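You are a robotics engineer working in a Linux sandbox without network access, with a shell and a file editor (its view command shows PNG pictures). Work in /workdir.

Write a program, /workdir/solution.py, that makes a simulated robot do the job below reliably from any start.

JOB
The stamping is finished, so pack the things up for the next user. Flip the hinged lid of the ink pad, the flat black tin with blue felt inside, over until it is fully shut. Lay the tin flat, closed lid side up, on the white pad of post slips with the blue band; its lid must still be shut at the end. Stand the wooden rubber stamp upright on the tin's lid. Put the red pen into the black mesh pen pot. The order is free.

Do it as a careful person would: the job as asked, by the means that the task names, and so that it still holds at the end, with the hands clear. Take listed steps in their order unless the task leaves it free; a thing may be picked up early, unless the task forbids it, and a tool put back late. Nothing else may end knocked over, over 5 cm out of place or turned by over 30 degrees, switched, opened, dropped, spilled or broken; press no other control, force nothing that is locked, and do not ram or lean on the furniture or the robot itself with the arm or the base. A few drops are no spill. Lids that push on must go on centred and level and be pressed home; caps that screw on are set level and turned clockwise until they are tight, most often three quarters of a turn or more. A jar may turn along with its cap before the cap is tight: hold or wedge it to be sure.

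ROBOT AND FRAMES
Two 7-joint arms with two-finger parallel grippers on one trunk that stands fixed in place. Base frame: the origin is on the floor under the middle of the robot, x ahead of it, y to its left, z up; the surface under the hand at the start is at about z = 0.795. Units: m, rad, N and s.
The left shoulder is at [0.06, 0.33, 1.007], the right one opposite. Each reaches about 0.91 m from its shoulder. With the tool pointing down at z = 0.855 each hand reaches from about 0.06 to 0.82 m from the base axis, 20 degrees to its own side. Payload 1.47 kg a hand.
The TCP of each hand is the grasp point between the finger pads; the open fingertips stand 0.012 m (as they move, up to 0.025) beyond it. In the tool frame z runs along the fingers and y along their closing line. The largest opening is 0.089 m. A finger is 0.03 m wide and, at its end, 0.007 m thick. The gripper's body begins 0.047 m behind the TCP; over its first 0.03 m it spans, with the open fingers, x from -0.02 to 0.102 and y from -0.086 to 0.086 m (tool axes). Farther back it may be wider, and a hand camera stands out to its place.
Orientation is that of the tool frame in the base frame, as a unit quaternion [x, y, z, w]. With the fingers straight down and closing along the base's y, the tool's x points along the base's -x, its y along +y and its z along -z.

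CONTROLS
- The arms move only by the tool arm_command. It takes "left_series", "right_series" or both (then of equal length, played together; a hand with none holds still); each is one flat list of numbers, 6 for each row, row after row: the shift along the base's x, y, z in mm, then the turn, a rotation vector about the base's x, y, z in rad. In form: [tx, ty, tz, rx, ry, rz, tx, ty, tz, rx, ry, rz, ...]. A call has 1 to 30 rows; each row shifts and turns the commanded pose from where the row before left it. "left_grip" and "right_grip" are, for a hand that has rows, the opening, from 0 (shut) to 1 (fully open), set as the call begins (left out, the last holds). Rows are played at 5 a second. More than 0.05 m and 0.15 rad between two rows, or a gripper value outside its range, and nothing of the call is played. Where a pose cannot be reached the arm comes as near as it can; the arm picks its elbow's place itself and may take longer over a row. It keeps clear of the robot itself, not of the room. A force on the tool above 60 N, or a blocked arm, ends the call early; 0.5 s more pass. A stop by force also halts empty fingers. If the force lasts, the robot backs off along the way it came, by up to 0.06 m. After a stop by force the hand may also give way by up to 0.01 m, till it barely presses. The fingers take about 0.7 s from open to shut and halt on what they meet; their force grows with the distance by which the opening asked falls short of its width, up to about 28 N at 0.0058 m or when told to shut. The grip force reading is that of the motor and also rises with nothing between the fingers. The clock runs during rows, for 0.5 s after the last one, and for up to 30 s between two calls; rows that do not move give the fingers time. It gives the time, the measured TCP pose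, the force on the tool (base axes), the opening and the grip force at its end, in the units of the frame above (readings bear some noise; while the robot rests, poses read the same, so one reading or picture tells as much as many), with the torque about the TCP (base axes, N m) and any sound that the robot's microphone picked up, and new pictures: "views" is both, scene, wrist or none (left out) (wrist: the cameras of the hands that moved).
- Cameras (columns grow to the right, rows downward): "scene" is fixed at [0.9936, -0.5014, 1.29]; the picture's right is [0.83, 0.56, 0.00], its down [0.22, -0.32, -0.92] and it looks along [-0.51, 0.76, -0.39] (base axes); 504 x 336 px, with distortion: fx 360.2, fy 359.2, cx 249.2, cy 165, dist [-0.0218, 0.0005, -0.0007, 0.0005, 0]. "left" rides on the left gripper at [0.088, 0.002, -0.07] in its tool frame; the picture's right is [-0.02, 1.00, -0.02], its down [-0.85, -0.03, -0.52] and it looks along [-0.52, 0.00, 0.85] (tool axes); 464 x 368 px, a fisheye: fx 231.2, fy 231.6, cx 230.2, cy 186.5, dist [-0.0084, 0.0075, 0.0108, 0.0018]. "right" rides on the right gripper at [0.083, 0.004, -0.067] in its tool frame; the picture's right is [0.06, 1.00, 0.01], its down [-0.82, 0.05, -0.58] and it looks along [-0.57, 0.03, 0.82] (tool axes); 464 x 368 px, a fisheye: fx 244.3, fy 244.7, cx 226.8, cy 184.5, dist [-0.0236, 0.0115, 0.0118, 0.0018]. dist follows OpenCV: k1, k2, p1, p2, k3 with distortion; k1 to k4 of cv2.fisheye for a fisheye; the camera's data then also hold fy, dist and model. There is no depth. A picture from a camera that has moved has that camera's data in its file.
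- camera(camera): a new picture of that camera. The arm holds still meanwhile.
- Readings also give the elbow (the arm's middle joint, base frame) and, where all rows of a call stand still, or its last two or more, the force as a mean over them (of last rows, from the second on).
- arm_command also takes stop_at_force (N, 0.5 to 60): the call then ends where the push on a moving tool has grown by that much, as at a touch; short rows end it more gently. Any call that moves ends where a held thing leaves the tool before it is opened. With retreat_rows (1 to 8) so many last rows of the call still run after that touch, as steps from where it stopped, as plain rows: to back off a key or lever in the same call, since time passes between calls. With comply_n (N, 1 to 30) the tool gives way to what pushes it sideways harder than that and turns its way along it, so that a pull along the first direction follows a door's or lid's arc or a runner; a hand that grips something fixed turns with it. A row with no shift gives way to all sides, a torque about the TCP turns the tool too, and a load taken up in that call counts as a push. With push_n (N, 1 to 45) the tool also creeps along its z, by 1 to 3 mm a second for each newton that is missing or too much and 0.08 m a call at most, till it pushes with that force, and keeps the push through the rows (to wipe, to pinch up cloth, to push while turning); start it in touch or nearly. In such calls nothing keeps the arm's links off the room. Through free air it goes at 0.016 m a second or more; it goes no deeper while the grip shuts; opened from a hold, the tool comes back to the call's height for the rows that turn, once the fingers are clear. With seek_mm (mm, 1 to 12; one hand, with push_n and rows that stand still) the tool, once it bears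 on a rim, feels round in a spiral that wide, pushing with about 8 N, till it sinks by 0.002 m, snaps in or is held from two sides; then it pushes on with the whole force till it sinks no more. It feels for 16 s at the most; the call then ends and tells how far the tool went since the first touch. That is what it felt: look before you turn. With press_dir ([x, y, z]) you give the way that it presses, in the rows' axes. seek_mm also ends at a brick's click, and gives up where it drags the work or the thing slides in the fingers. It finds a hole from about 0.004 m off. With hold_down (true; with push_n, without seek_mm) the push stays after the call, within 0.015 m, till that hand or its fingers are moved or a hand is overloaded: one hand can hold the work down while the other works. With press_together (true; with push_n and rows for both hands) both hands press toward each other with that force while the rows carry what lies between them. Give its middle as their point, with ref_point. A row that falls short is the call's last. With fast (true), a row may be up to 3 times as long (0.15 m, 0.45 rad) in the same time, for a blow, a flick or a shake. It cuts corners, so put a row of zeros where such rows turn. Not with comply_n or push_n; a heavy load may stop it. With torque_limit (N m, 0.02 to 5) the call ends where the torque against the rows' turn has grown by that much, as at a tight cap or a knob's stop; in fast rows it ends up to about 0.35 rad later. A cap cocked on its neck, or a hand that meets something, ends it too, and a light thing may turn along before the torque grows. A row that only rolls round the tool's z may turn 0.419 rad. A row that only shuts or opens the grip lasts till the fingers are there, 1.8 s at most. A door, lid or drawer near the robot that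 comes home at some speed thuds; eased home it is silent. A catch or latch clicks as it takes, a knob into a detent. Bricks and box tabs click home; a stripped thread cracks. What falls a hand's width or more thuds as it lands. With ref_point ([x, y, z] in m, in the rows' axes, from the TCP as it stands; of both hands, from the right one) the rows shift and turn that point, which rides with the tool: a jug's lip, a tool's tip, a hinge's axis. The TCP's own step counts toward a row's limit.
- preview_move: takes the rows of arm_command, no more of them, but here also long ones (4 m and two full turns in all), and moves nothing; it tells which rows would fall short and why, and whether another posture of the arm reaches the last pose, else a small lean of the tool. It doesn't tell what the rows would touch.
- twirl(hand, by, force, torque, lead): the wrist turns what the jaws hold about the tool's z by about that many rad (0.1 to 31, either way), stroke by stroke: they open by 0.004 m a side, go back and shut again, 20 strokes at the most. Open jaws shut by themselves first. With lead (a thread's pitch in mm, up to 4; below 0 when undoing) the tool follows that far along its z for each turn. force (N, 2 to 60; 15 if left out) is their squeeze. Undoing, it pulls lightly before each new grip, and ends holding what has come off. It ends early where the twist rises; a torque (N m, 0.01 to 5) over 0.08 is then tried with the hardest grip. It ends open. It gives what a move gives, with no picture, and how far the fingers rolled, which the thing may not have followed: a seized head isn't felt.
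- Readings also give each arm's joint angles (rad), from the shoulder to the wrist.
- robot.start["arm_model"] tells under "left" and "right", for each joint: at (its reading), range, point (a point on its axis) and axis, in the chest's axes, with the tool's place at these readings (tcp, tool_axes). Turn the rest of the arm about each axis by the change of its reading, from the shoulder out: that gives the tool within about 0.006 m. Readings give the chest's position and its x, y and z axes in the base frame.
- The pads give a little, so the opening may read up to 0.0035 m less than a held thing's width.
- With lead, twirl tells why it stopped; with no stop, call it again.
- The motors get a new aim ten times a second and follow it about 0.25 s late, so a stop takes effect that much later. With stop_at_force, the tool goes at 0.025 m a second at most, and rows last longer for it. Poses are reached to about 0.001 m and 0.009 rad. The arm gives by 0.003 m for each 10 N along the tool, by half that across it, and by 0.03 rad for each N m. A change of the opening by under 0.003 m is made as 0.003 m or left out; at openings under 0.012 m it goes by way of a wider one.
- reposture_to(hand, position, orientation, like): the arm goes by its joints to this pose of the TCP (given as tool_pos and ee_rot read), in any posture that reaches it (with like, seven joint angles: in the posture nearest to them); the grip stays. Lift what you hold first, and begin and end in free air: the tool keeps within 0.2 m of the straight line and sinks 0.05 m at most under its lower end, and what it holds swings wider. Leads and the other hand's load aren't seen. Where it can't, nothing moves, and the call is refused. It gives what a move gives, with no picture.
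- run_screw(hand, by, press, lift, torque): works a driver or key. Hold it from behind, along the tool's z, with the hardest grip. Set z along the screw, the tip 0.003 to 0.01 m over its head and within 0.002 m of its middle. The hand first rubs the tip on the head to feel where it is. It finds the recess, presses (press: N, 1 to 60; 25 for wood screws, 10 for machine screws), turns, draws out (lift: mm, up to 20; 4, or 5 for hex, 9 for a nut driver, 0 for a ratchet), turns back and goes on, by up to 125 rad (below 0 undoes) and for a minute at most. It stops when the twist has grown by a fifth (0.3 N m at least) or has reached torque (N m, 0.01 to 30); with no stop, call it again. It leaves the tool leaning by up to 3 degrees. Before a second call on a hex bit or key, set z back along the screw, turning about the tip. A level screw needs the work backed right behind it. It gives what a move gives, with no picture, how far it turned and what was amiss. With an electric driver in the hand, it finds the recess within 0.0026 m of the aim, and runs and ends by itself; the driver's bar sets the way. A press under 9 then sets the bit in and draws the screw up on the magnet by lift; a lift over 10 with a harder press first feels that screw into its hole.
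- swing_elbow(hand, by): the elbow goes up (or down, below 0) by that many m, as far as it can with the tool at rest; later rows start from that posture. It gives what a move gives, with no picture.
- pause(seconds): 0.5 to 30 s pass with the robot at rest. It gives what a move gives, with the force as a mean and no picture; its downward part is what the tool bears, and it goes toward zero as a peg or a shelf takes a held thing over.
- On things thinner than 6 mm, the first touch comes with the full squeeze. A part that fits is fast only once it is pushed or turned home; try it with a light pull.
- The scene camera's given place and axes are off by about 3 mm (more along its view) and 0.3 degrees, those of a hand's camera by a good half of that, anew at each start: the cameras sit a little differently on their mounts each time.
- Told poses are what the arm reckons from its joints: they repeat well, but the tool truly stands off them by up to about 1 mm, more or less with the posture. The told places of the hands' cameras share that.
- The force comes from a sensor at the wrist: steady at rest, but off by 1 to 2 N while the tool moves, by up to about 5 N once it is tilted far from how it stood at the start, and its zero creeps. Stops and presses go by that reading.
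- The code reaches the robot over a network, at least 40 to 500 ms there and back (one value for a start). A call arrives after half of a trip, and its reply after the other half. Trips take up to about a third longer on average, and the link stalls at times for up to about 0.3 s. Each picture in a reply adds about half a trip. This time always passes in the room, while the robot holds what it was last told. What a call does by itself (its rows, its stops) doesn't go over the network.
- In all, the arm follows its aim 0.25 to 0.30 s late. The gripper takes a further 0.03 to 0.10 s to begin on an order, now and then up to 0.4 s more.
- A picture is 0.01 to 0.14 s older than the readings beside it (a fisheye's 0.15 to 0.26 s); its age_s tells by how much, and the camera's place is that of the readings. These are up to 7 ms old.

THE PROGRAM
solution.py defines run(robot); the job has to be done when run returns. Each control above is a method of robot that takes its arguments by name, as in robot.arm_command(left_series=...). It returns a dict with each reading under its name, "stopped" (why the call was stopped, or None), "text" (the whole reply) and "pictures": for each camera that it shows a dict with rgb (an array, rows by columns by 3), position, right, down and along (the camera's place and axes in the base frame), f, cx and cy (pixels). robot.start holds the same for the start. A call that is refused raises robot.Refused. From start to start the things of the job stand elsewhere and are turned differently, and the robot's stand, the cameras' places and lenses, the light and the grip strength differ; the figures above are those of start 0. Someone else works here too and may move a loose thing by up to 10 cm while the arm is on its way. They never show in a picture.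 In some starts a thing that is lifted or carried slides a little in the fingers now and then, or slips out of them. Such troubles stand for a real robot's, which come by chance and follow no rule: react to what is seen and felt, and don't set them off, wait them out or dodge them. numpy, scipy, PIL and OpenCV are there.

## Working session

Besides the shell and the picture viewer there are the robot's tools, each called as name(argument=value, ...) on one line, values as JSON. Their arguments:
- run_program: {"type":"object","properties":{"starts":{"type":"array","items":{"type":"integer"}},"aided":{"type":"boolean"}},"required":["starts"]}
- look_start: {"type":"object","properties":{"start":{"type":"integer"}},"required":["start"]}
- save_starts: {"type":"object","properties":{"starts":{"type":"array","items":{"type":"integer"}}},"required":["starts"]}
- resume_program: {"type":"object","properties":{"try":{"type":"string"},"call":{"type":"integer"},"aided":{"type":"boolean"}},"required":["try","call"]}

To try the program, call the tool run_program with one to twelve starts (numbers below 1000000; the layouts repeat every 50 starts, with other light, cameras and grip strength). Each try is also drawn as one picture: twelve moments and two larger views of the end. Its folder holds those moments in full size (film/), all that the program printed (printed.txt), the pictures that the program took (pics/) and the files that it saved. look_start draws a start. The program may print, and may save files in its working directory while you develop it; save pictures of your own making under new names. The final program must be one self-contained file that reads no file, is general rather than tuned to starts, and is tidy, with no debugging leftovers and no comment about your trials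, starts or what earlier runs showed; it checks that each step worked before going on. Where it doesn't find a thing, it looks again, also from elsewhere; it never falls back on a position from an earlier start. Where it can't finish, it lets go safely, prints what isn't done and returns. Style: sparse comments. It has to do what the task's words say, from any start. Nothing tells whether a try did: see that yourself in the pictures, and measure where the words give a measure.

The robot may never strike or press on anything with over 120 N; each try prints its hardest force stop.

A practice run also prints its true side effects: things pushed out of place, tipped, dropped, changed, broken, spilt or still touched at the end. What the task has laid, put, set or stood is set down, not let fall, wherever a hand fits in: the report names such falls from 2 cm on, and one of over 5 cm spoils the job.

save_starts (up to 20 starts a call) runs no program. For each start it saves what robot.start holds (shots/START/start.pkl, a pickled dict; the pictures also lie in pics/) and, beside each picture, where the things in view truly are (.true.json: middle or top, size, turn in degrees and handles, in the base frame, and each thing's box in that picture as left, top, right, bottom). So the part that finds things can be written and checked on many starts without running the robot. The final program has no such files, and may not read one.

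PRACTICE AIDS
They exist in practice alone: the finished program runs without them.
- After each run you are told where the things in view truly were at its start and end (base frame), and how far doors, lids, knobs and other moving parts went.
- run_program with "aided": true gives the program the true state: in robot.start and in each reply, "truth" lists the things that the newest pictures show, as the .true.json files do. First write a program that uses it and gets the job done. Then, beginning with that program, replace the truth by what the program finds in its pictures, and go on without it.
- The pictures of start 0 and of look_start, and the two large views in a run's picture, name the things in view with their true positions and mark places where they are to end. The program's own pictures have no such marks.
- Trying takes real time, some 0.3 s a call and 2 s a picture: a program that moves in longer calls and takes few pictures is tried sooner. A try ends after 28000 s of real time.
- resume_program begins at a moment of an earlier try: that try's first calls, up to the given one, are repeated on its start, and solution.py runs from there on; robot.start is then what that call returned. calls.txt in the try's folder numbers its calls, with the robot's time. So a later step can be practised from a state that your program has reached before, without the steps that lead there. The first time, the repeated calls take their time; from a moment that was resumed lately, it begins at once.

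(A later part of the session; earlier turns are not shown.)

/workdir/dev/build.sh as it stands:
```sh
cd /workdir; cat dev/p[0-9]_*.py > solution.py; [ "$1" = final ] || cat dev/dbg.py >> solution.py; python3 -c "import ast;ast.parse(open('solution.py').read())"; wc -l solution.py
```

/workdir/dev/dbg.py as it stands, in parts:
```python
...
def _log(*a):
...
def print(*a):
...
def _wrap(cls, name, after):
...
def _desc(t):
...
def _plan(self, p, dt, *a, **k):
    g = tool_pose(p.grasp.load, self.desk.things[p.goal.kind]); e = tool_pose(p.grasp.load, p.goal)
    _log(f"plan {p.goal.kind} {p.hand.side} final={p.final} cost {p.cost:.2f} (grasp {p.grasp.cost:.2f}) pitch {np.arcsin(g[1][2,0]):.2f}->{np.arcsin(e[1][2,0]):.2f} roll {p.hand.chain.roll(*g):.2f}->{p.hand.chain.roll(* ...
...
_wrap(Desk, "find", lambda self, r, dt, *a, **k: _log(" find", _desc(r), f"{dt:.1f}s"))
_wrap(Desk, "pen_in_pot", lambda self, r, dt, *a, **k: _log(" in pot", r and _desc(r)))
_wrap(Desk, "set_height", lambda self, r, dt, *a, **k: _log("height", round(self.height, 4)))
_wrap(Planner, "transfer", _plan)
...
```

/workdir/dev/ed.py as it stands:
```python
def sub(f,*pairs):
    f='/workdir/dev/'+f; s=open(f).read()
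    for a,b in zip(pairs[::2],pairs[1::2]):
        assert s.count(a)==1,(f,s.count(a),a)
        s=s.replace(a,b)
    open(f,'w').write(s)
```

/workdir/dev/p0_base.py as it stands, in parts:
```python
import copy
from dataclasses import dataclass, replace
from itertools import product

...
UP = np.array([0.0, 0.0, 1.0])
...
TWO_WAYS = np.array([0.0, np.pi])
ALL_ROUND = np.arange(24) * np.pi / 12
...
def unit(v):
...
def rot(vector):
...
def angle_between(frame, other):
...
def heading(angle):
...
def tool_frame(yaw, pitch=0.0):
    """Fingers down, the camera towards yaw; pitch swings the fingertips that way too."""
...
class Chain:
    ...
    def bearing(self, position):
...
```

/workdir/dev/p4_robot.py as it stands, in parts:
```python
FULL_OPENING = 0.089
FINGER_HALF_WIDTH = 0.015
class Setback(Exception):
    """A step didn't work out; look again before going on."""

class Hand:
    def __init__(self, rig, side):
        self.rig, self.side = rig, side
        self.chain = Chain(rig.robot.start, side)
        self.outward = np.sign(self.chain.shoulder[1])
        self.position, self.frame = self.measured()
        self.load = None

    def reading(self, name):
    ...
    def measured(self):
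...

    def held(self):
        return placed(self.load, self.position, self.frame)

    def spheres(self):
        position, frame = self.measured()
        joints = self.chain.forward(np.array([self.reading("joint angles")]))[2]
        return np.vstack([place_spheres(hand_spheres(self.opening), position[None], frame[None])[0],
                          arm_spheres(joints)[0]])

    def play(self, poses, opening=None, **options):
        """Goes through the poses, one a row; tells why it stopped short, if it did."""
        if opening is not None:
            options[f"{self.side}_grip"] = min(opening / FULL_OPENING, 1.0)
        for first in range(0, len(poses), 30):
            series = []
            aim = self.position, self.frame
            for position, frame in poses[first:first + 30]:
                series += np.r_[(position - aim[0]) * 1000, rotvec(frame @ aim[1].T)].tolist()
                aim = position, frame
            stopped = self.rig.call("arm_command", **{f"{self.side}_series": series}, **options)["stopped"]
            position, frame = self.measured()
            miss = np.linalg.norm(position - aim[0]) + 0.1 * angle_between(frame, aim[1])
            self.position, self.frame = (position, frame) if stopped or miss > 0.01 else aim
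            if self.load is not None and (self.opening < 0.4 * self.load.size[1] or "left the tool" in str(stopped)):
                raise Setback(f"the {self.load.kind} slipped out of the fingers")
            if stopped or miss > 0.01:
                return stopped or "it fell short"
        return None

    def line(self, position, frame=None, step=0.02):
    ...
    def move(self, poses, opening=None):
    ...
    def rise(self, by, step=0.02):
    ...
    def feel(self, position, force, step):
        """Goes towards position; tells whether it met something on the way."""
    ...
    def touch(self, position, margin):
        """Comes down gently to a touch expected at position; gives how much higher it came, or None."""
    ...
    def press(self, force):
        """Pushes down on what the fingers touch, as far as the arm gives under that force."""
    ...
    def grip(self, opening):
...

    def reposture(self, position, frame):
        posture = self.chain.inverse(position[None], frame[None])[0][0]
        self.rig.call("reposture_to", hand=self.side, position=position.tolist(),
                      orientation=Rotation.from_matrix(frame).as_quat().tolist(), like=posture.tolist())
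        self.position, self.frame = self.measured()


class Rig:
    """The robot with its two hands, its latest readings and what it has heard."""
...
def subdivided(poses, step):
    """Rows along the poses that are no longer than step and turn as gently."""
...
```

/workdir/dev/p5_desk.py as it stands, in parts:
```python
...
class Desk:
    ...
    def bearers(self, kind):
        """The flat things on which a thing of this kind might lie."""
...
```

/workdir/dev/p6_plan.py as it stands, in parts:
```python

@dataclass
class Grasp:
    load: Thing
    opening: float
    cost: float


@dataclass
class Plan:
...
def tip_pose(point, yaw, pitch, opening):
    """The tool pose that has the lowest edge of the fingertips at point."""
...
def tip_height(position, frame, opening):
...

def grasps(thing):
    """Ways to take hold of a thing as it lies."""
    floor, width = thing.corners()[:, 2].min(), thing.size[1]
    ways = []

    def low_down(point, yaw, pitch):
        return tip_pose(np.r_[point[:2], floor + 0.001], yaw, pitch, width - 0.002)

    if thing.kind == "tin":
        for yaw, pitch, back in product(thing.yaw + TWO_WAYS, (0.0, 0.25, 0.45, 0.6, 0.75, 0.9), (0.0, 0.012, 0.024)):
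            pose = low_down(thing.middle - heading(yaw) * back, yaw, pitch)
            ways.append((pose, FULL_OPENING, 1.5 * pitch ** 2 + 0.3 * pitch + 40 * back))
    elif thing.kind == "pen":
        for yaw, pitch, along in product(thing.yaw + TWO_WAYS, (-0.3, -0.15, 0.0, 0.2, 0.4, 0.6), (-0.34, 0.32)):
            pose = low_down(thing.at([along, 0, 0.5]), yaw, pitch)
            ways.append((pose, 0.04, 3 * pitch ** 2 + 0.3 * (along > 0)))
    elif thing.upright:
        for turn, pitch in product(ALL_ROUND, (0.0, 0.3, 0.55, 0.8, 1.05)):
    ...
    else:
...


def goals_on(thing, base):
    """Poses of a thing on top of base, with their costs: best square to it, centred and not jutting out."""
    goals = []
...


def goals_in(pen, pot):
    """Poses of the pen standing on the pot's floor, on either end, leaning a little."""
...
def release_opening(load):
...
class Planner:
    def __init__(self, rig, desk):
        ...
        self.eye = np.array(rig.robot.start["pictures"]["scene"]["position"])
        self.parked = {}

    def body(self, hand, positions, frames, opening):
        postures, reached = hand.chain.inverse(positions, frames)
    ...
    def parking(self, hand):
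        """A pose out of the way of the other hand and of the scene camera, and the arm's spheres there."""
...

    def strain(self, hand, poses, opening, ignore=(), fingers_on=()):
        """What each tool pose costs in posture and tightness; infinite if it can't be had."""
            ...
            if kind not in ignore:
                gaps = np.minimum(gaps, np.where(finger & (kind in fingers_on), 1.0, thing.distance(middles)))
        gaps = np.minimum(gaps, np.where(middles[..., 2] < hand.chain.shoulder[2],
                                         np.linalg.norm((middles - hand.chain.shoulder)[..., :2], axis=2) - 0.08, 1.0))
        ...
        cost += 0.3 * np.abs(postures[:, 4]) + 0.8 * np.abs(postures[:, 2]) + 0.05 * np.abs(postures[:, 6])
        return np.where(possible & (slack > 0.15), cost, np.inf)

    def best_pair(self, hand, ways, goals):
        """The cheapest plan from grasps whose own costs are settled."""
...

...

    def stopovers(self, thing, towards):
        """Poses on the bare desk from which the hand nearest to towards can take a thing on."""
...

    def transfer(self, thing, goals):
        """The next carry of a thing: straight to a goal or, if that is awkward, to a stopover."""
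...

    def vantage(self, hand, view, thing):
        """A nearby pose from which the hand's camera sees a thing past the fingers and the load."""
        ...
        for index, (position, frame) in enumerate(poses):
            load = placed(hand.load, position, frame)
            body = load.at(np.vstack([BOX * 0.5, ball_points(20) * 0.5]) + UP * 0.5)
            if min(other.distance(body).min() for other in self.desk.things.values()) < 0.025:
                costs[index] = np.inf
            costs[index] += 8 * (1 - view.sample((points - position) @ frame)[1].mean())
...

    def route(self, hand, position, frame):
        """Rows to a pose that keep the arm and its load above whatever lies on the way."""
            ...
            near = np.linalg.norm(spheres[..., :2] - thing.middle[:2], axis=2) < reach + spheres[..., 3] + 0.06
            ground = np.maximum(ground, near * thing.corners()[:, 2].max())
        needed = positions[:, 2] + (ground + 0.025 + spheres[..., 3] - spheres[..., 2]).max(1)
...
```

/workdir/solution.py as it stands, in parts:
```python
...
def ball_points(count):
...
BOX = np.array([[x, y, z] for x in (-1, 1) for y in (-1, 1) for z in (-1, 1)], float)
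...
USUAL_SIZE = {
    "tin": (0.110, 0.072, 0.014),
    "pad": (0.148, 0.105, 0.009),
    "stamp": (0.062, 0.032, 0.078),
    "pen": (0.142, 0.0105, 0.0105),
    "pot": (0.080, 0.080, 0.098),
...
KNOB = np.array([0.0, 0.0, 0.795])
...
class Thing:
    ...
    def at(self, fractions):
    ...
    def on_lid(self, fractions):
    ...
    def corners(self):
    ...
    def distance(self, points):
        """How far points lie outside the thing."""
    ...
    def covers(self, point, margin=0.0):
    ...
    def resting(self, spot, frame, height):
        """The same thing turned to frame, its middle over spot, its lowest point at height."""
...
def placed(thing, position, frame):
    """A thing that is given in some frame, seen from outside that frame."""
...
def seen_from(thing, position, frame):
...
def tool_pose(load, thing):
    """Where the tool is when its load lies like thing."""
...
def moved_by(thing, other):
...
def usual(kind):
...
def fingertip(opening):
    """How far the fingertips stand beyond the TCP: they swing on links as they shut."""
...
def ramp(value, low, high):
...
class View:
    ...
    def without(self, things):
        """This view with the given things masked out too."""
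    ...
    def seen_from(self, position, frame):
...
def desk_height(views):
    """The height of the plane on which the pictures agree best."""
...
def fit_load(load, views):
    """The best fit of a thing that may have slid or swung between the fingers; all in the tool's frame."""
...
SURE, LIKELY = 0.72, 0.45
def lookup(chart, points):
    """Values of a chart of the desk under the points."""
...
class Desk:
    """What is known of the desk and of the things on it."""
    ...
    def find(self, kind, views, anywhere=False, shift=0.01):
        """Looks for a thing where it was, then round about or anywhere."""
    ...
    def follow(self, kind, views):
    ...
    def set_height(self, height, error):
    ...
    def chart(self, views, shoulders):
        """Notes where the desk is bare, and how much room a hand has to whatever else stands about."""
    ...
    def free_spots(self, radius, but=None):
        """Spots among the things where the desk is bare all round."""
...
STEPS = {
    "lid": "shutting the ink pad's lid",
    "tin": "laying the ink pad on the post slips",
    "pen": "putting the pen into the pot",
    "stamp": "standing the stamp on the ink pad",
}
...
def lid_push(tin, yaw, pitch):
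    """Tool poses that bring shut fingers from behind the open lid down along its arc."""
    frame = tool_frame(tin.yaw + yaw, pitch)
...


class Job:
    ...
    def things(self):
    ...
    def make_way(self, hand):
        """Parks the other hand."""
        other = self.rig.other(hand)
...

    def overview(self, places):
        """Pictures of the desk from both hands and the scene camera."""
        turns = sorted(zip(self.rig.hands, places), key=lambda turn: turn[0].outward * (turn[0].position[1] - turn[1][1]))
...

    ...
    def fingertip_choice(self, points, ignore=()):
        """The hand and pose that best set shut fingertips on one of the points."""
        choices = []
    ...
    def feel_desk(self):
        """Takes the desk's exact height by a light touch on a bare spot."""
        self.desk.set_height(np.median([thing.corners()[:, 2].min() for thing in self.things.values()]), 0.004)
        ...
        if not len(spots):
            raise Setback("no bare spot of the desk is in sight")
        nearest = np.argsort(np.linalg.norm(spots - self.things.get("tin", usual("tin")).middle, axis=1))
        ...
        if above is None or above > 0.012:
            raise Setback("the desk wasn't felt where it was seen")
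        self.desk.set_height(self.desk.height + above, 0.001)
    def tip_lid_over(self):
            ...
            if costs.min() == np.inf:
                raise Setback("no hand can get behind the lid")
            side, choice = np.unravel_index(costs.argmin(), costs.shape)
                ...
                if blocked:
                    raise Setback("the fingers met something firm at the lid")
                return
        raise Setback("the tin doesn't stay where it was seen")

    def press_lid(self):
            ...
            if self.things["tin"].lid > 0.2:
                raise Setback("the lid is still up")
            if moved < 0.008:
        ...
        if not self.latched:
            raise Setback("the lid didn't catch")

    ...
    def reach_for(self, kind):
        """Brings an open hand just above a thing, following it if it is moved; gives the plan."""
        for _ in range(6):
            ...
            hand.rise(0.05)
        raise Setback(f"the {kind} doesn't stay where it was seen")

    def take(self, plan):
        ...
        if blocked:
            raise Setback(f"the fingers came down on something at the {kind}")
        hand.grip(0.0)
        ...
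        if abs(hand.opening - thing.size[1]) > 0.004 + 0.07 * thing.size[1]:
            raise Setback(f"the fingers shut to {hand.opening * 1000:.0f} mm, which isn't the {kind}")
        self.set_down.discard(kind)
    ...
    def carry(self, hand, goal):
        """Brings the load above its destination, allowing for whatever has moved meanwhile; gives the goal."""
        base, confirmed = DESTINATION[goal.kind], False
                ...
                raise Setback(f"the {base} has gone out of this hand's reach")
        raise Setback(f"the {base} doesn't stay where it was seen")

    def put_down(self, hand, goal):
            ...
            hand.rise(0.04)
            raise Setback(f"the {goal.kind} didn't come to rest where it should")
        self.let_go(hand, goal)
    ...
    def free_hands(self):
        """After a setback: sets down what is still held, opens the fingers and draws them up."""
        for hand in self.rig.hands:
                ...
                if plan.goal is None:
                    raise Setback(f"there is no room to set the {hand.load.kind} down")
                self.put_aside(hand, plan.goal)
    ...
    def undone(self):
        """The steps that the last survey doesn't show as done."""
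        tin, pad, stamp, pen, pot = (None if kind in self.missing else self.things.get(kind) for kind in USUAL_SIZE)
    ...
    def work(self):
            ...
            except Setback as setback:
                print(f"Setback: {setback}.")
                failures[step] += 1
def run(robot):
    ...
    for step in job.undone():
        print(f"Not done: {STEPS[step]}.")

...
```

```bash
cd /workdir/dev; python3 - <<'E'
from ed import sub
s=open('p6_plan.py').read()
a=s.index('def grasps('); b=s.index('def goals_on(')
s=s[:a]+'''def grasps(thing, bearers):
    """Ways to take hold of a thing as it lies, with the fingertips down on the desk or on one of the bearers."""
    width, ways = thing.size[1], []
    floors = [thing.bottom] + [base.top for base in bearers
                               if base.top > thing.bottom + 0.003 and base.covers(thing.middle, 0.1)]

    def add_low(point, overlap, yaw, pitch, openings, cost):
        for floor, opening in product(floors, openings):
            if floor < point[2] - overlap:
                pose = tip_pose(np.r_[point[:2], floor + TIP_GAP], yaw, pitch, width - 0.002)
                extra = 0.6 * (opening < openings[0]) + 0.3 * (floor > floors[0])
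                ways.append(Grasp(seen_from(thing, *pose), opening, cost + extra, floor, point[2] - overlap))

    if thing.kind == "tin":
        for yaw, pitch, back in product(thing.yaw + TWO_WAYS, (0.0, 0.25, 0.45, 0.6, 0.75, 0.9), (0.0, 0.012, 0.024)):
            add_low(thing.middle - heading(yaw) * back, 0.002, yaw, pitch, [FULL_OPENING],
                    1.5 * pitch ** 2 + 0.3 * pitch + 40 * back)
    elif thing.kind == "pen":
        for yaw, pitch, along in product(thing.yaw + TWO_WAYS, (-0.3, -0.15, 0.0, 0.2, 0.4, 0.6), (-0.34, 0.0, 0.32)):
            add_low(thing.at([along, 0, 0.5]), 0.0015, yaw, pitch, [0.04, 0.024], 3 * pitch ** 2 + 0.5 * (along > 0))
    elif thing.upright:
        for turn, pitch in product(ALL_ROUND, (0.0, 0.3, 0.55, 0.8, 1.05)):
            frame = tool_frame(thing.yaw + turn, pitch)
            load = seen_from(thing, thing.at(KNOB) - frame[:, 2] * 0.007, frame)
            ways.append(Grasp(load, 0.075, 0.7 * pitch ** 2 + 0.5 * abs(np.sin(turn))))
    else:
        along = np.arctan2(thing.frame[1, 2], thing.frame[0, 2])
        for yaw, pitch in product(along + TWO_WAYS, (-0.35, -0.2, 0.0, 0.3, 0.6, 0.85)):
            add_low(thing.at(KNOB), 0.005, yaw, pitch, [0.06, 0.046], pitch ** 2)
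    return ways


'''+s[b:]
a=s.index('    def best_pair('); b=s.index('    def stopovers(')
s=s[:a]+'''    def clearance(self, thing):
        """How far a thing would be from the others, leaving aside those that bear it."""
        others = [other for other in self.desk.things.values()
                  if other.kind != thing.kind and other.top > thing.bottom + 0.003]
        skin = thing.skin()
        return min((other.distance(skin).min() for other in others), default=1.0)

    def best_pair(self, hand, ways, goals):
        """The cheapest plan from grasps whose own costs are settled."""
        goals = [(goal, cost) for goal, cost in goals if self.clearance(goal) > 0.005]
        pairs = []
        for grasp, (goal, cost) in product(ways, goals):
            position, frame = tool_pose(grasp.load, goal)
            if frame[2, 2] < -0.1 and np.linalg.norm(position - 0.247 * frame[:, 2] - hand.chain.shoulder) < 0.725:
                pairs.append((grasp.cost + cost + 0.5 * (1 + frame[2, 2]), grasp, goal, (position, frame)))
        pairs.sort(key=lambda pair: pair[0])
        best = Plan(hand, None, None, np.inf)
        for first in range(0, len(pairs), 300):
            costs, ways, targets, poses = zip(*pairs[first:first + 300])
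            if costs[0] > best.cost - 0.1:
                break
            costs = costs + self.strain(hand, poses, release_opening(targets[0]), [targets[0].kind])
            if costs.min() < best.cost:
                best = Plan(hand, ways[costs.argmin()], targets[costs.argmin()], costs.min())
        return best

    def goal_for_load(self, hand, goals):
        return self.best_pair(hand, [Grasp(hand.load)], goals).goal

    def direct(self, thing, goals):
        """The best way for one hand to take a thing to one of its goals."""
        plans, ways = [], grasps(thing, self.desk.bearers(thing.kind))
        ignore = [] if thing is self.desk.things[thing.kind] else [thing.kind]
        for hand in self.rig.hands:
            usable = []
            for opening in {grasp.opening for grasp in ways}:
                alike = [grasp for grasp in ways if grasp.opening == opening]
                poses = [tool_pose(grasp.load, thing) for grasp in alike]
                strains = self.strain(hand, poses, opening, ignore, fingers_on=thing.kind)
                usable += [replace(grasp, cost=grasp.cost + strain) for grasp, strain in zip(alike, strains)
                           if strain < np.inf]
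            plans.append(self.best_pair(hand, usable, goals))
        return min(plans, key=lambda plan: plan.cost)

'''+s[b:]
a=s.index('    def transfer('); b=s.index('    def vantage(')
s=s[:a]+'''    def aside(self, thing, towards):
        return replace(self.direct(thing, self.stopovers(thing, towards)), final=False)

    def transfer(self, thing, goals):
        """The next carry of a thing: straight to a goal or, if that is awkward, to a stopover."""
        plan = self.direct(thing, goals)
        if plan.cost > 2.5:
            first = self.aside(thing, goals[0][0].middle)
            if first.cost < np.inf and first.cost + self.direct(first.goal, goals).cost + 0.8 < plan.cost:
                return first
        return plan

    def way_out(self, thing):
        """The shift that best slides a thing into the open and towards the robot, or None."""
        shifts, costs = [None], [99.0]
        start = min(self.clearance(thing), 0.005) - 0.001
        for yaw, length in product(ALL_ROUND, (0.04, 0.07, 0.1)):
            path = [replace(thing, position=thing.position + heading(yaw) * step)
                    for step in np.linspace(0.01, length, 5)]
            if min(map(self.clearance, path)) > start:
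                shifts.append(heading(yaw) * length)
                reach = min(np.linalg.norm((path[-1].middle - shoulder)[:2]) for shoulder in self.desk.shoulders)
                on_desk = lookup(self.desk.bare, path[-1].skin()) | (thing.distance(path[-1].skin()) < 0.025)
                costs.append(4 * abs(reach - 0.5) - 40 * min(self.clearance(path[-1]), 0.06) - 10 * on_desk.mean())
        return shifts[np.argmin(costs)]

'''+s[b:]
open('p6_plan.py','w').write(s)
sub('p6_plan.py','''
@dataclass
class Grasp:
    load: Thing
    opening: float
    cost: float
''','''
TIP_GAP = 0.001


@dataclass
class Grasp:
    """How a thing lies in the tool's frame; for a low one, the heights between which the fingertips must get."""
    load: Thing
    opening: float = 0.0
    cost: float = 0.0
    floor: float = None
    limit: float = None
''','''ignore=(), fingers_on=()):''','''ignore=(), fingers_on=None):''',
'''                gaps = np.minimum(gaps, np.where(finger & (kind in fingers_on), 1.0, thing.distance(middles)))
''','''                upon = (kind in ("pad", "tin")) & (middles[..., 2] - radii > thing.top - 0.003)
                gaps = np.minimum(gaps, np.where(finger & (upon | (kind == fingers_on)), 1.0, thing.distance(middles)))
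''','''        return np.where(possible & (slack > 0.15), cost, np.inf)
''','''        for position, frame in self.balked[hand]:
            alike = np.linalg.norm(positions - position, axis=1) + 0.05 * np.linalg.norm(frames - frame, axis=(1, 2))
            cost += 2 * ramp(-alike, -0.04, -0.005)
        return np.where(possible & (slack > 0.15), cost, np.inf)
''','''        self.parked = {}
''','''        self.parked = {}
        self.balked = {hand: [] for hand in rig.hands}
''','''            load = placed(hand.load, position, frame)
            body = load.at(np.vstack([BOX * 0.5, ball_points(20) * 0.5]) + UP * 0.5)
            if min(other.distance(body).min() for other in self.desk.things.values()) < 0.025:
''','''            if self.clearance(placed(hand.load, position - UP * 0.02, frame)) < 0.02:
''','near * thing.corners()[:, 2].max()','near * thing.top')
sub('p4_robot.py','''class Hand:''','''class Stuck(Setback):
    """No move is possible with the things lying as they do."""


class Hand:''','''    def reposture(self, position, frame):
''','''    def reposture(self, position, frame):
        """Goes to a pose in free air, taking up the elbow-up posture that the plans count on."""
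''')
E
cat > p7_job.py <<'E'


# Places (ahead, to the left) from which the right and the left hand look over the desk.
LOOKOUTS = [((0.52, -0.30), (0.52, 0.22)), ((0.42, -0.55), (0.60, 0.00)),
            ((0.62, -0.10), (0.45, 0.42)), ((0.35, -0.25), (0.33, 0.15))]
STEPS = {
    "lid": "shutting the ink pad's lid",
    "tin": "laying the ink pad on the post slips",
    "pen": "putting the pen into the pot",
    "stamp": "standing the stamp on the ink pad",
}
DESTINATION = {"tin": "pad", "stamp": "tin", "pen": "pot"}
MOST_FAILURES = 8


def lid_push(tin, yaw, pitch):
    """Tool poses that bring shut fingers from behind the open lid down along its arc."""
    frame = tool_frame(tin.yaw + yaw, pitch)
    poses = []
    for angle, gap in [(tin.lid, 0.022)] + [(angle, 0.0) for angle in np.linspace(tin.lid, 0.35, 8)]:
        lid = replace(tin, lid=angle)
        normal = unit(lid.on_lid(UP) - lid.on_lid([0, 0, 0]))
        thickness = FINGER_HALF_WIDTH * abs(normal @ frame[:, 0]) + 0.007 * abs(normal @ frame[:, 1])
        poses.append((lid.on_lid([0, -0.3, 1]) + normal * (gap + thickness) - frame[:, 2] * fingertip(0), frame))
    return poses


class Job:
    def __init__(self, robot):
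        self.rig = Rig(robot)
        self.first_views = self.rig.views(min(hand.position[2] for hand in self.rig.hands) - 0.33)
        self.desk = Desk(desk_height(self.first_views), [hand.chain.shoulder for hand in self.rig.hands])
        self.things = self.desk.things
        self.planner = Planner(self.rig, self.desk)
        self.missing = list(USUAL_SIZE)
        self.failures = dict.fromkeys([*STEPS, None], 0)
        self.latched, self.catch_force = False, np.inf
        self.set_down, self.taken_from = set(), {}

    def look(self, hand, scene=False):
        return self.rig.look([hand], self.desk.height, scene)

    def travel(self, hand, position, frame, opening=None):
        with self.trying(hand, position, frame):
            hand.move(self.planner.route(hand, position, frame), opening)

    @contextmanager
    def trying(self, hand, position, frame):
        """Makes later plans shun a pose that the hand fails to get to."""
        try:
            yield
        except Slip:
            raise
        except Setback:
            self.planner.balked[hand].append((position, frame))
            raise

    def make_way(self, hand):
        """Parks the other hand."""
        other = self.rig.other(hand)
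        position, frame, _ = self.planner.parking(other)
        if np.linalg.norm(other.position - position) > 0.02:
            self.travel(other, position, frame, FULL_OPENING)

    def overview(self, places):
        """Pictures of the desk from both hands and the scene camera."""
        turns = list(zip(self.rig.hands, places))
        for hand, place in sorted(turns, key=lambda turn: turn[0].outward * (turn[0].position[1] - turn[1][1])):
            position = np.r_[place, self.desk.height + 0.33]
            frame = tool_frame(hand.chain.bearing(position) / 2, 0.5)
            if self.desk.room is not None:
                hand.play(self.planner.route(hand, position, frame), FULL_OPENING)
            astray = np.linalg.norm(hand.position - position) > 0.01 or abs(hand.reading("joint angles")[2]) > 0.3
            if astray and hand.position[2] > self.desk.height + 0.18:
                with suppress(Setback):
                    hand.reposture(position, frame)
        return self.rig.look(self.rig.hands, self.desk.height, scene=True)

    def survey(self):
        """Finds every thing anew, looking from further places while one is in doubt."""
        scores = dict.fromkeys(USUAL_SIZE, 0.0)
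        first = max(self.failures.values()) // 2 % len(LOOKOUTS)
        for places in LOOKOUTS[first:] + LOOKOUTS[:first]:
            views = self.overview(places)
            if not self.things:
                self.desk.height = desk_height(views + self.first_views)
            self.desk.survey(views, scores)
            self.desk.chart(views)
            if min(scores.values()) >= SURE:
                break
        self.missing = [kind for kind, score in scores.items() if score < LIKELY]

    def fingertip_choice(self, points, kind=None):
        """The hand and pose that best set shut fingertips on one of the points."""
        choices = []
        for hand in self.rig.hands:
            angles = list(product(points, ALL_ROUND[::2], (0.0, 0.3, 0.55, 0.8)))
            poses = [tip_pose(point, hand.chain.bearing(point) + yaw, pitch, 0.0) for point, yaw, pitch in angles]
            costs = self.planner.strain(hand, poses, 0.0, fingers_on=kind) + [3 * each[2] for each in angles]
            costs += np.linalg.norm(hand.position - points[0])
            choices.append((costs.min(), hand, poses[costs.argmin()]))
        cost, hand, pose = min(choices, key=lambda choice: choice[0])
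        if cost == np.inf:
            raise Stuck(f"no hand can set its fingertips on the {kind or 'desk'}")
        return hand, *pose

    def feel_desk(self):
        """Takes the desk's exact height by a light touch on a bare spot."""
        self.desk.set_height(np.median([thing.bottom for thing in self.things.values()]), 0.004)
        spots = self.desk.free_spots(0.05 - 0.005 * self.failures[None])
        if not len(spots):
            raise Setback("no bare spot of the desk is in sight")
        nearest = np.argsort(np.linalg.norm(spots - self.things.get("tin", usual("tin")).middle, axis=1))
        hand, position, frame = self.fingertip_choice(spots[nearest[:36:3]])
        self.make_way(hand)
        self.travel(hand, position + UP * 0.05, frame, 0.0)
        with self.trying(hand, position, frame):
            above = hand.touch(position, 0.016)
            hand.rise(0.06)
            if above is None or above > 0.012:
                raise Setback("the desk wasn't felt where it was seen")
        self.desk.set_height(self.desk.height + above, 0.001)

    def tip_lid_over(self):
        angles = list(product(ALL_ROUND[::2], (0.0, 0.3, 0.55, 0.8)))
        for _ in range(5):
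            paths = [lid_push(self.things["tin"], *each) for each in angles]
            costs = np.array([self.planner.strain(hand, [path[0] for path in paths], 0.0)
                              + self.planner.strain(hand, [path[-1] for path in paths], 0.0, ["tin"])
                              + [pitch + 0.4 * abs(np.sin(yaw)) for yaw, pitch in angles]
                              + np.linalg.norm(hand.position - self.things["tin"].middle) for hand in self.rig.hands])
            if costs.min() == np.inf:
                raise Stuck("no hand can get behind the lid")
            side, choice = np.unravel_index(costs.argmin(), costs.shape)
            hand = self.rig.hands[side]
            self.make_way(hand)
            self.travel(hand, paths[choice][0][0] + UP * 0.06, paths[choice][0][1], 0.0)
            moved = self.desk.follow("tin", self.look(hand, scene=True))
            if self.things["tin"].lid < 0.2:
                return
            if moved < 0.015:
                path = lid_push(self.things["tin"], *angles[choice])
                with self.trying(hand, *path[0]):
                    hand.move(hand.line(path[0][0] + UP * 0.03, path[0][1]))
                    blocked = hand.feel(path[0][0], 4.0, 0.005) or hand.play(subdivided(path, 0.005), stop_at_force=12)
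                    hand.rise(0.06)
                    if blocked:
                        raise Setback("the fingers met something firm at the lid")
                return
        raise Setback("the tin doesn't stay where it was seen")

    def lay_fingers_on(self, kind, point_of):
        """Sets shut fingertips lightly on a point of a thing; gives the hand and how much higher they came to rest."""
        for _ in range(5):
            hand, position, frame = self.fingertip_choice([point_of(self.things[kind])], kind)
            self.make_way(hand)
            self.travel(hand, position + UP * 0.09, frame, 0.0)
            moved = self.desk.follow(kind, self.look(hand))
            if self.things[kind].lid > 0.2:
                raise Setback("the lid is still up")
            if moved < 0.006:
                hand.rise(-0.06)
                above = hand.touch(position, 0.008)
                if above is None or above > 0.02:
                    raise Setback(f"the {kind} wasn't felt where it was seen")
                return hand, above
        raise Setback(f"the {kind} doesn't stay where it was seen")

    def shut_lid(self):
        self.rig.heard = ""
        if self.things["tin"].lid > 0.2:
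            self.tip_lid_over()
            self.things["tin"].lid = 0.0
        hand, ajar = self.lay_fingers_on("tin", lambda tin: tin.at([0, -0.3, 1]))
        shut_height = hand.position[2] - ajar
        for force in (8, 16, 28, 46):
            hand.press(force)
            if "click" in self.rig.heard:
                self.catch_force = force
            if force >= self.catch_force:
                break
        self.latched = "click" in self.rig.heard or abs(hand.position[2] - shut_height) < 0.0022
        hand.rise(0.07)
        if not self.latched:
            self.catch_force *= 2
            raise Setback("the lid didn't catch")

    def drag(self, kind):
        """Slides a thing out of a tight or far place under the fingertips."""
        def top_of(thing):
            return np.r_[thing.at([0, 0, 0.17 if kind == "stamp" else 0.5])[:2], thing.top]

        shift = self.planner.way_out(self.things[kind])
        if shift is None or self.things[kind].top > self.things[kind].bottom + 0.04:
            raise Setback(f"the {kind} can't be slid to a better place")
        hand, _ = self.lay_fingers_on(kind, top_of)
        hand.rise(-0.003)
        hand.play(hand.line(hand.position + shift, step=0.005), stop_at_force=15)
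        hand.rise(0.07)

    def goals(self, thing):
        base = self.things[DESTINATION[thing.kind]]
        return goals_in(thing, base) if thing.kind == "pen" else goals_on(thing, base)

    def reach_for(self, kind, plan_for):
        """Brings an open hand just above a thing, following it if it is moved; gives the plan."""
        for _ in range(6):
            plan = plan_for(self.things[kind])
            if plan.cost == np.inf:
                raise Stuck(f"no hand can take the {kind} to its place")
            hand, grasp = plan.hand, plan.grasp
            self.make_way(hand)
            position, frame = tool_pose(grasp.load, self.things[kind])
            depth = self.things[kind].top - tip_height(position, frame, grasp.opening)
            self.travel(hand, position + UP * (depth + 0.075), frame, grasp.opening)
            if self.desk.follow(kind, self.look(hand)) > 0.02:
                continue
            position, frame = tool_pose(grasp.load, self.things[kind])
            hand.move(hand.line(position + UP * (depth + 0.015), frame))
            if self.desk.follow(kind, self.look(hand)) < 0.01:
                return plan
            hand.rise(0.05)
        raise Setback(f"the {kind} doesn't stay where it was seen")

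    def take(self, plan):
        hand, grasp, kind = plan.hand, plan.grasp, plan.goal.kind
        thing = self.things[kind]
        position, frame = tool_pose(grasp.load, thing)
        with self.trying(hand, position, frame):
            hand.move(hand.line(np.r_[position[:2], hand.position[2]], frame))
            if grasp.floor is None:
                blocked = hand.feel(position, 4.0, 0.005)
            else:
                spare = tip_height(position, frame, grasp.opening) - grasp.floor
                above = hand.touch(position - UP * spare, 0.005)
                blocked = above is not None and grasp.floor + above > grasp.limit
                swing = (fingertip(grasp.opening) - fingertip(thing.size[1] - 0.002)) * frame[2, 2]
                hand.rise(TIP_GAP + swing + 0.003 * (above is None), step=0.004)
            if blocked:
                raise Setback(f"the fingers came down on something at the {kind}")
            hand.grip(0.0)
            hand.grip(None)
            if not -0.003 - 0.07 * thing.size[1] < hand.opening - thing.size[1] < 0.007:
                raise Setback(f"the fingers shut to {hand.opening * 1000:.0f} mm, which isn't the {kind}")
        self.set_down.discard(kind)
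        self.taken_from[kind] = self.things.pop(kind)
        hand.load = seen_from(thing, hand.position, hand.frame)
        hand.rise(0.03, step=0.01)

    def check_load(self, hand, views):
        """Sees how the load lies in the fingers; tells whether it has slid."""
        load = fit_load(hand.load, [view.seen_from(*hand.measured()) for view in views])
        if load.score < SURE or moved_by(load, hand.load) < 0.004:
            return False
        hand.load = replace(load, size=hand.load.size)
        return True

    def hover(self, hand, goal):
        position, frame = tool_pose(hand.load, goal)
        if goal.kind != "pen" or goal.upright:
            return position + UP * 0.04, frame
        tip = min(goal.at([[-0.5, 0, 0.5], [0.5, 0, 0.5]]), key=lambda end: end[2])
        return position + self.things["pot"].at(UP) + UP * 0.025 - tip, frame

    def carry(self, hand, goal):
        """Brings the load above its destination, allowing for whatever has moved meanwhile; gives the goal."""
        base, stepped_back = DESTINATION[goal.kind], False
        for _ in range(8):
            self.travel(hand, *self.hover(hand, goal))
            views = self.look(hand, scene=True)
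            slid = self.check_load(hand, views)
            views = [view.without([hand.held()]) for view in views]
            found = self.desk.find(base, views)
            still_there = moved_by(found, self.things[base]) < 0.012 if found.score >= SURE else stepped_back
            if still_there and not slid:
                return goal
            if not still_there:
                own = next(view for view in views if view.fisheye)
                self.travel(hand, *self.planner.vantage(hand, own, self.things[base]))
                moved = self.desk.follow(base, [view.without([hand.held()]) for view in self.look(hand, scene=True)])
                if stepped_back and moved < 0.006 and not slid:
                    self.travel(hand, *self.hover(hand, goal))
                    return goal
                stepped_back = True
            goal = self.planner.goal_for_load(hand, self.goals(hand.held()))
            if goal is None:
                raise Setback(f"the {base} is out of this hand's reach")
        raise Setback(f"the {base} doesn't stay where it was seen")

    def put_down(self, hand, goal):
        """Lowers the load till it is borne, and lets go if that happens at the height of its destination."""
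        above = hand.touch(tool_pose(hand.load, goal)[0], 0.014)
        lowest, highest = {"tin": (-0.006, 0.012), "stamp": (-0.01, 0.012), "pen": (-0.014, 0.025)}[goal.kind]
        if above is None or not lowest < above < highest:
            hand.rise(0.04)
            raise Setback(f"the {goal.kind} didn't come to rest where it should")
        self.let_go(hand, goal)
        self.set_down.add(goal.kind)

    def put_aside(self, hand, goal):
        self.travel(hand, *self.hover(hand, goal))
        self.lower_and_let_go(hand, goal)

    def lower_and_let_go(self, hand, goal):
        for depth in (0.0, 0.025, 0.05):
            if hand.touch(tool_pose(hand.load, goal)[0] - UP * depth, 0.013) is not None:
                break
        self.let_go(hand, goal)

    def let_go(self, hand, thing):
        self.things[thing.kind], hand.load = thing, None
        hand.grip(release_opening(thing))
        hand.rise(0.03, step=0.006)
        hand.rise(0.06)

    def move_thing(self, kind, plan_for):
        plan = self.reach_for(kind, plan_for)
        self.take(plan)
        if plan.final:
            self.put_down(plan.hand, self.carry(plan.hand, plan.goal))
        else:
            self.put_aside(plan.hand, plan.goal)

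    def make_room(self, kind):
        """Clears the stamp or the pen away from a thing or its destination, or else slides the thing itself."""
        ends = [self.things[each] for each in (kind, DESTINATION[kind]) if each in self.things]
        for blocker, near in (("pen", 0.025), ("stamp", 0.08)):
            if blocker != kind and blocker not in self.missing and not (blocker == "pen" and self.pen_in_pot()):
                if min(end.distance(self.things[blocker].skin()).min() for end in ends) < near:
                    self.move_thing(blocker, lambda thing: self.planner.aside(thing, thing.middle))
                    return
        self.drag(kind)

    def attempt(self, step):
        try:
            if step == "lid":
                self.shut_lid()
            elif self.failures[step] % 4 == 3 and self.planner.clearance(self.things[step]) < 0.03:
                self.failures[step] += 1
                self.make_room(step)
            else:
                self.move_thing(step, lambda thing: self.planner.transfer(thing, self.goals(thing)))
        except Stuck as stuck:
            print(f"Making room: {stuck}.")
            self.failures[step] += 1
            self.make_room("tin" if step == "lid" else step)

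    def free_hands(self):
        """After a setback: sets down what is still held, opens the fingers and draws them up."""
        for hand in self.rig.hands:
            if hand.load is not None and hand.empty():
                thing, hand.load = hand.held(), None
                self.things[thing.kind] = thing.resting(thing.middle, rot(UP * thing.yaw), self.desk.height)
                self.latched &= thing.kind != "tin"
            if hand.load is not None:
                goals = self.planner.stopovers(hand.held(), hand.chain.shoulder)
                goal = self.planner.goal_for_load(hand, goals + [(self.taken_from[hand.load.kind], 3.0)])
                if goal is None:
                    raise Setback(f"there is no room to set the {hand.load.kind} down")
                self.put_aside(hand, goal)
            elif hand.position[2] < self.desk.height + 0.1:
                hand.grip(min(hand.opening + 0.02, FULL_OPENING))
                hand.rise(0.07)

    def pen_in_pot(self):
        pen, pot = self.things.get("pen"), self.things.get("pot")
        return bool(pen and pot and pot.covers(pen.middle) and not pen.upright)

    def undone(self):
        """The steps that the last survey doesn't show as done."""
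        tin, pad, stamp, pen, pot = (None if kind in self.missing else self.things.get(kind) for kind in USUAL_SIZE)
        if tin and tin.lid > 0.2:
            self.latched = False
        done = {
            "lid": tin and self.latched,
            "tin": tin and pad and pad.covers(tin.middle, -0.025) and "tin" in self.set_down,
            "pen": pen and pot and self.pen_in_pot(),
            "stamp": stamp and tin and stamp.upright and tin.covers(stamp.middle, -0.018) and "stamp" in self.set_down,
        }
        return [step for step in STEPS if not done[step]]

    def next_step(self):
        undone = self.undone()
        waits_for = {"tin": {"lid"}, "stamp": {"lid", "tin"}}
        needs = {"lid": {"tin"}, **{kind: {kind, base} for kind, base in DESTINATION.items()}}
        ready = [step for step in undone if self.failures[step] < MOST_FAILURES
                 and not needs[step] & set(self.missing) and not waits_for.get(step, set()) & set(undone)]
        return min(ready, key=lambda step: self.failures[step] // 2, default=None)

    def work(self):
        for _ in range(40):
            step = None
            try:
                self.free_hands()
                self.survey()
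                if self.desk.height_error > 0.002 and self.things and self.failures[None] < 4:
                    self.feel_desk()
                step = self.next_step()
                if step is None:
                    return
                self.attempt(step)
            except Setback as setback:
                print(f"Setback: {setback}.")
                self.failures[step] += 1
                if self.failures[None] >= MOST_FAILURES:
                    return

    def withdraw(self):
        """Leaves nothing in the hands, and the hands clear of the desk."""
        for hand in self.rig.hands:
            with suppress(Setback):
                if hand.load is not None:
                    thing = hand.held()
                    self.lower_and_let_go(hand, thing.resting(thing.middle, thing.frame, self.desk.height))
            with suppress(Setback):
                if hand.position[2] < self.desk.height + 0.2:
                    hand.load = None
                    hand.grip(min(hand.opening + 0.02, FULL_OPENING))
                    hand.rise(self.desk.height + 0.22 - hand.position[2])


def run(robot):
    job = Job(robot)
    try:
        job.work()
    finally:
        job.withdraw()
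    for step in job.undone():
        print(f"Not done: {STEPS[step]}.")
E
python3 - <<'E'
from ed import sub
sub('p0_base.py','import copy\n','import copy\nfrom contextlib import contextmanager, suppress\n')
sub('p4_robot.py','''class Stuck(Setback):''','''class Slip(Setback):
    """The load has left the fingers."""


class Stuck(Setback):''','''            if self.load is not None and (self.opening < 0.4 * self.load.size[1] or "left the tool" in str(stopped)):
                raise Setback(''','''            if self.load is not None and (self.empty() or "left the tool" in str(stopped)):
                raise Slip(''','''    def held(self):''','''    def empty(self):
        return self.opening < 0.4 * self.load.size[1]

    def held(self):''')
sub('dbg.py','''_wrap(Desk, "pen_in_pot", lambda self, r, dt, *a, **k: _log(" in pot", r and _desc(r)))
''','''_lp = leaning_pen
def leaning_pen(*a):
    r = _lp(*a); _log(" in pot", _desc(r)); return r
_wrap(Planner, "vantage", lambda self, r, dt, hand, *a, **k: _log("vantage", r[0] - hand.position, round(angle_between(r[1], hand.frame), 2), f"{dt:.1f}s"))
_wrap(Planner, "way_out", lambda self, r, dt, *a, **k: _log("way_out", r, f"{dt:.1f}s"))
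''','''    g = tool_pose(p.grasp.load''','''    if p.goal is None: return _log("plan none")
    g = tool_pose(p.grasp.load''')
E
cd ..; sh dev/build.sh; python3 -m pyflakes solution.py 2>&1 | head
```

```text
1782 solution.py
python3.13: No module named pyflakes
```

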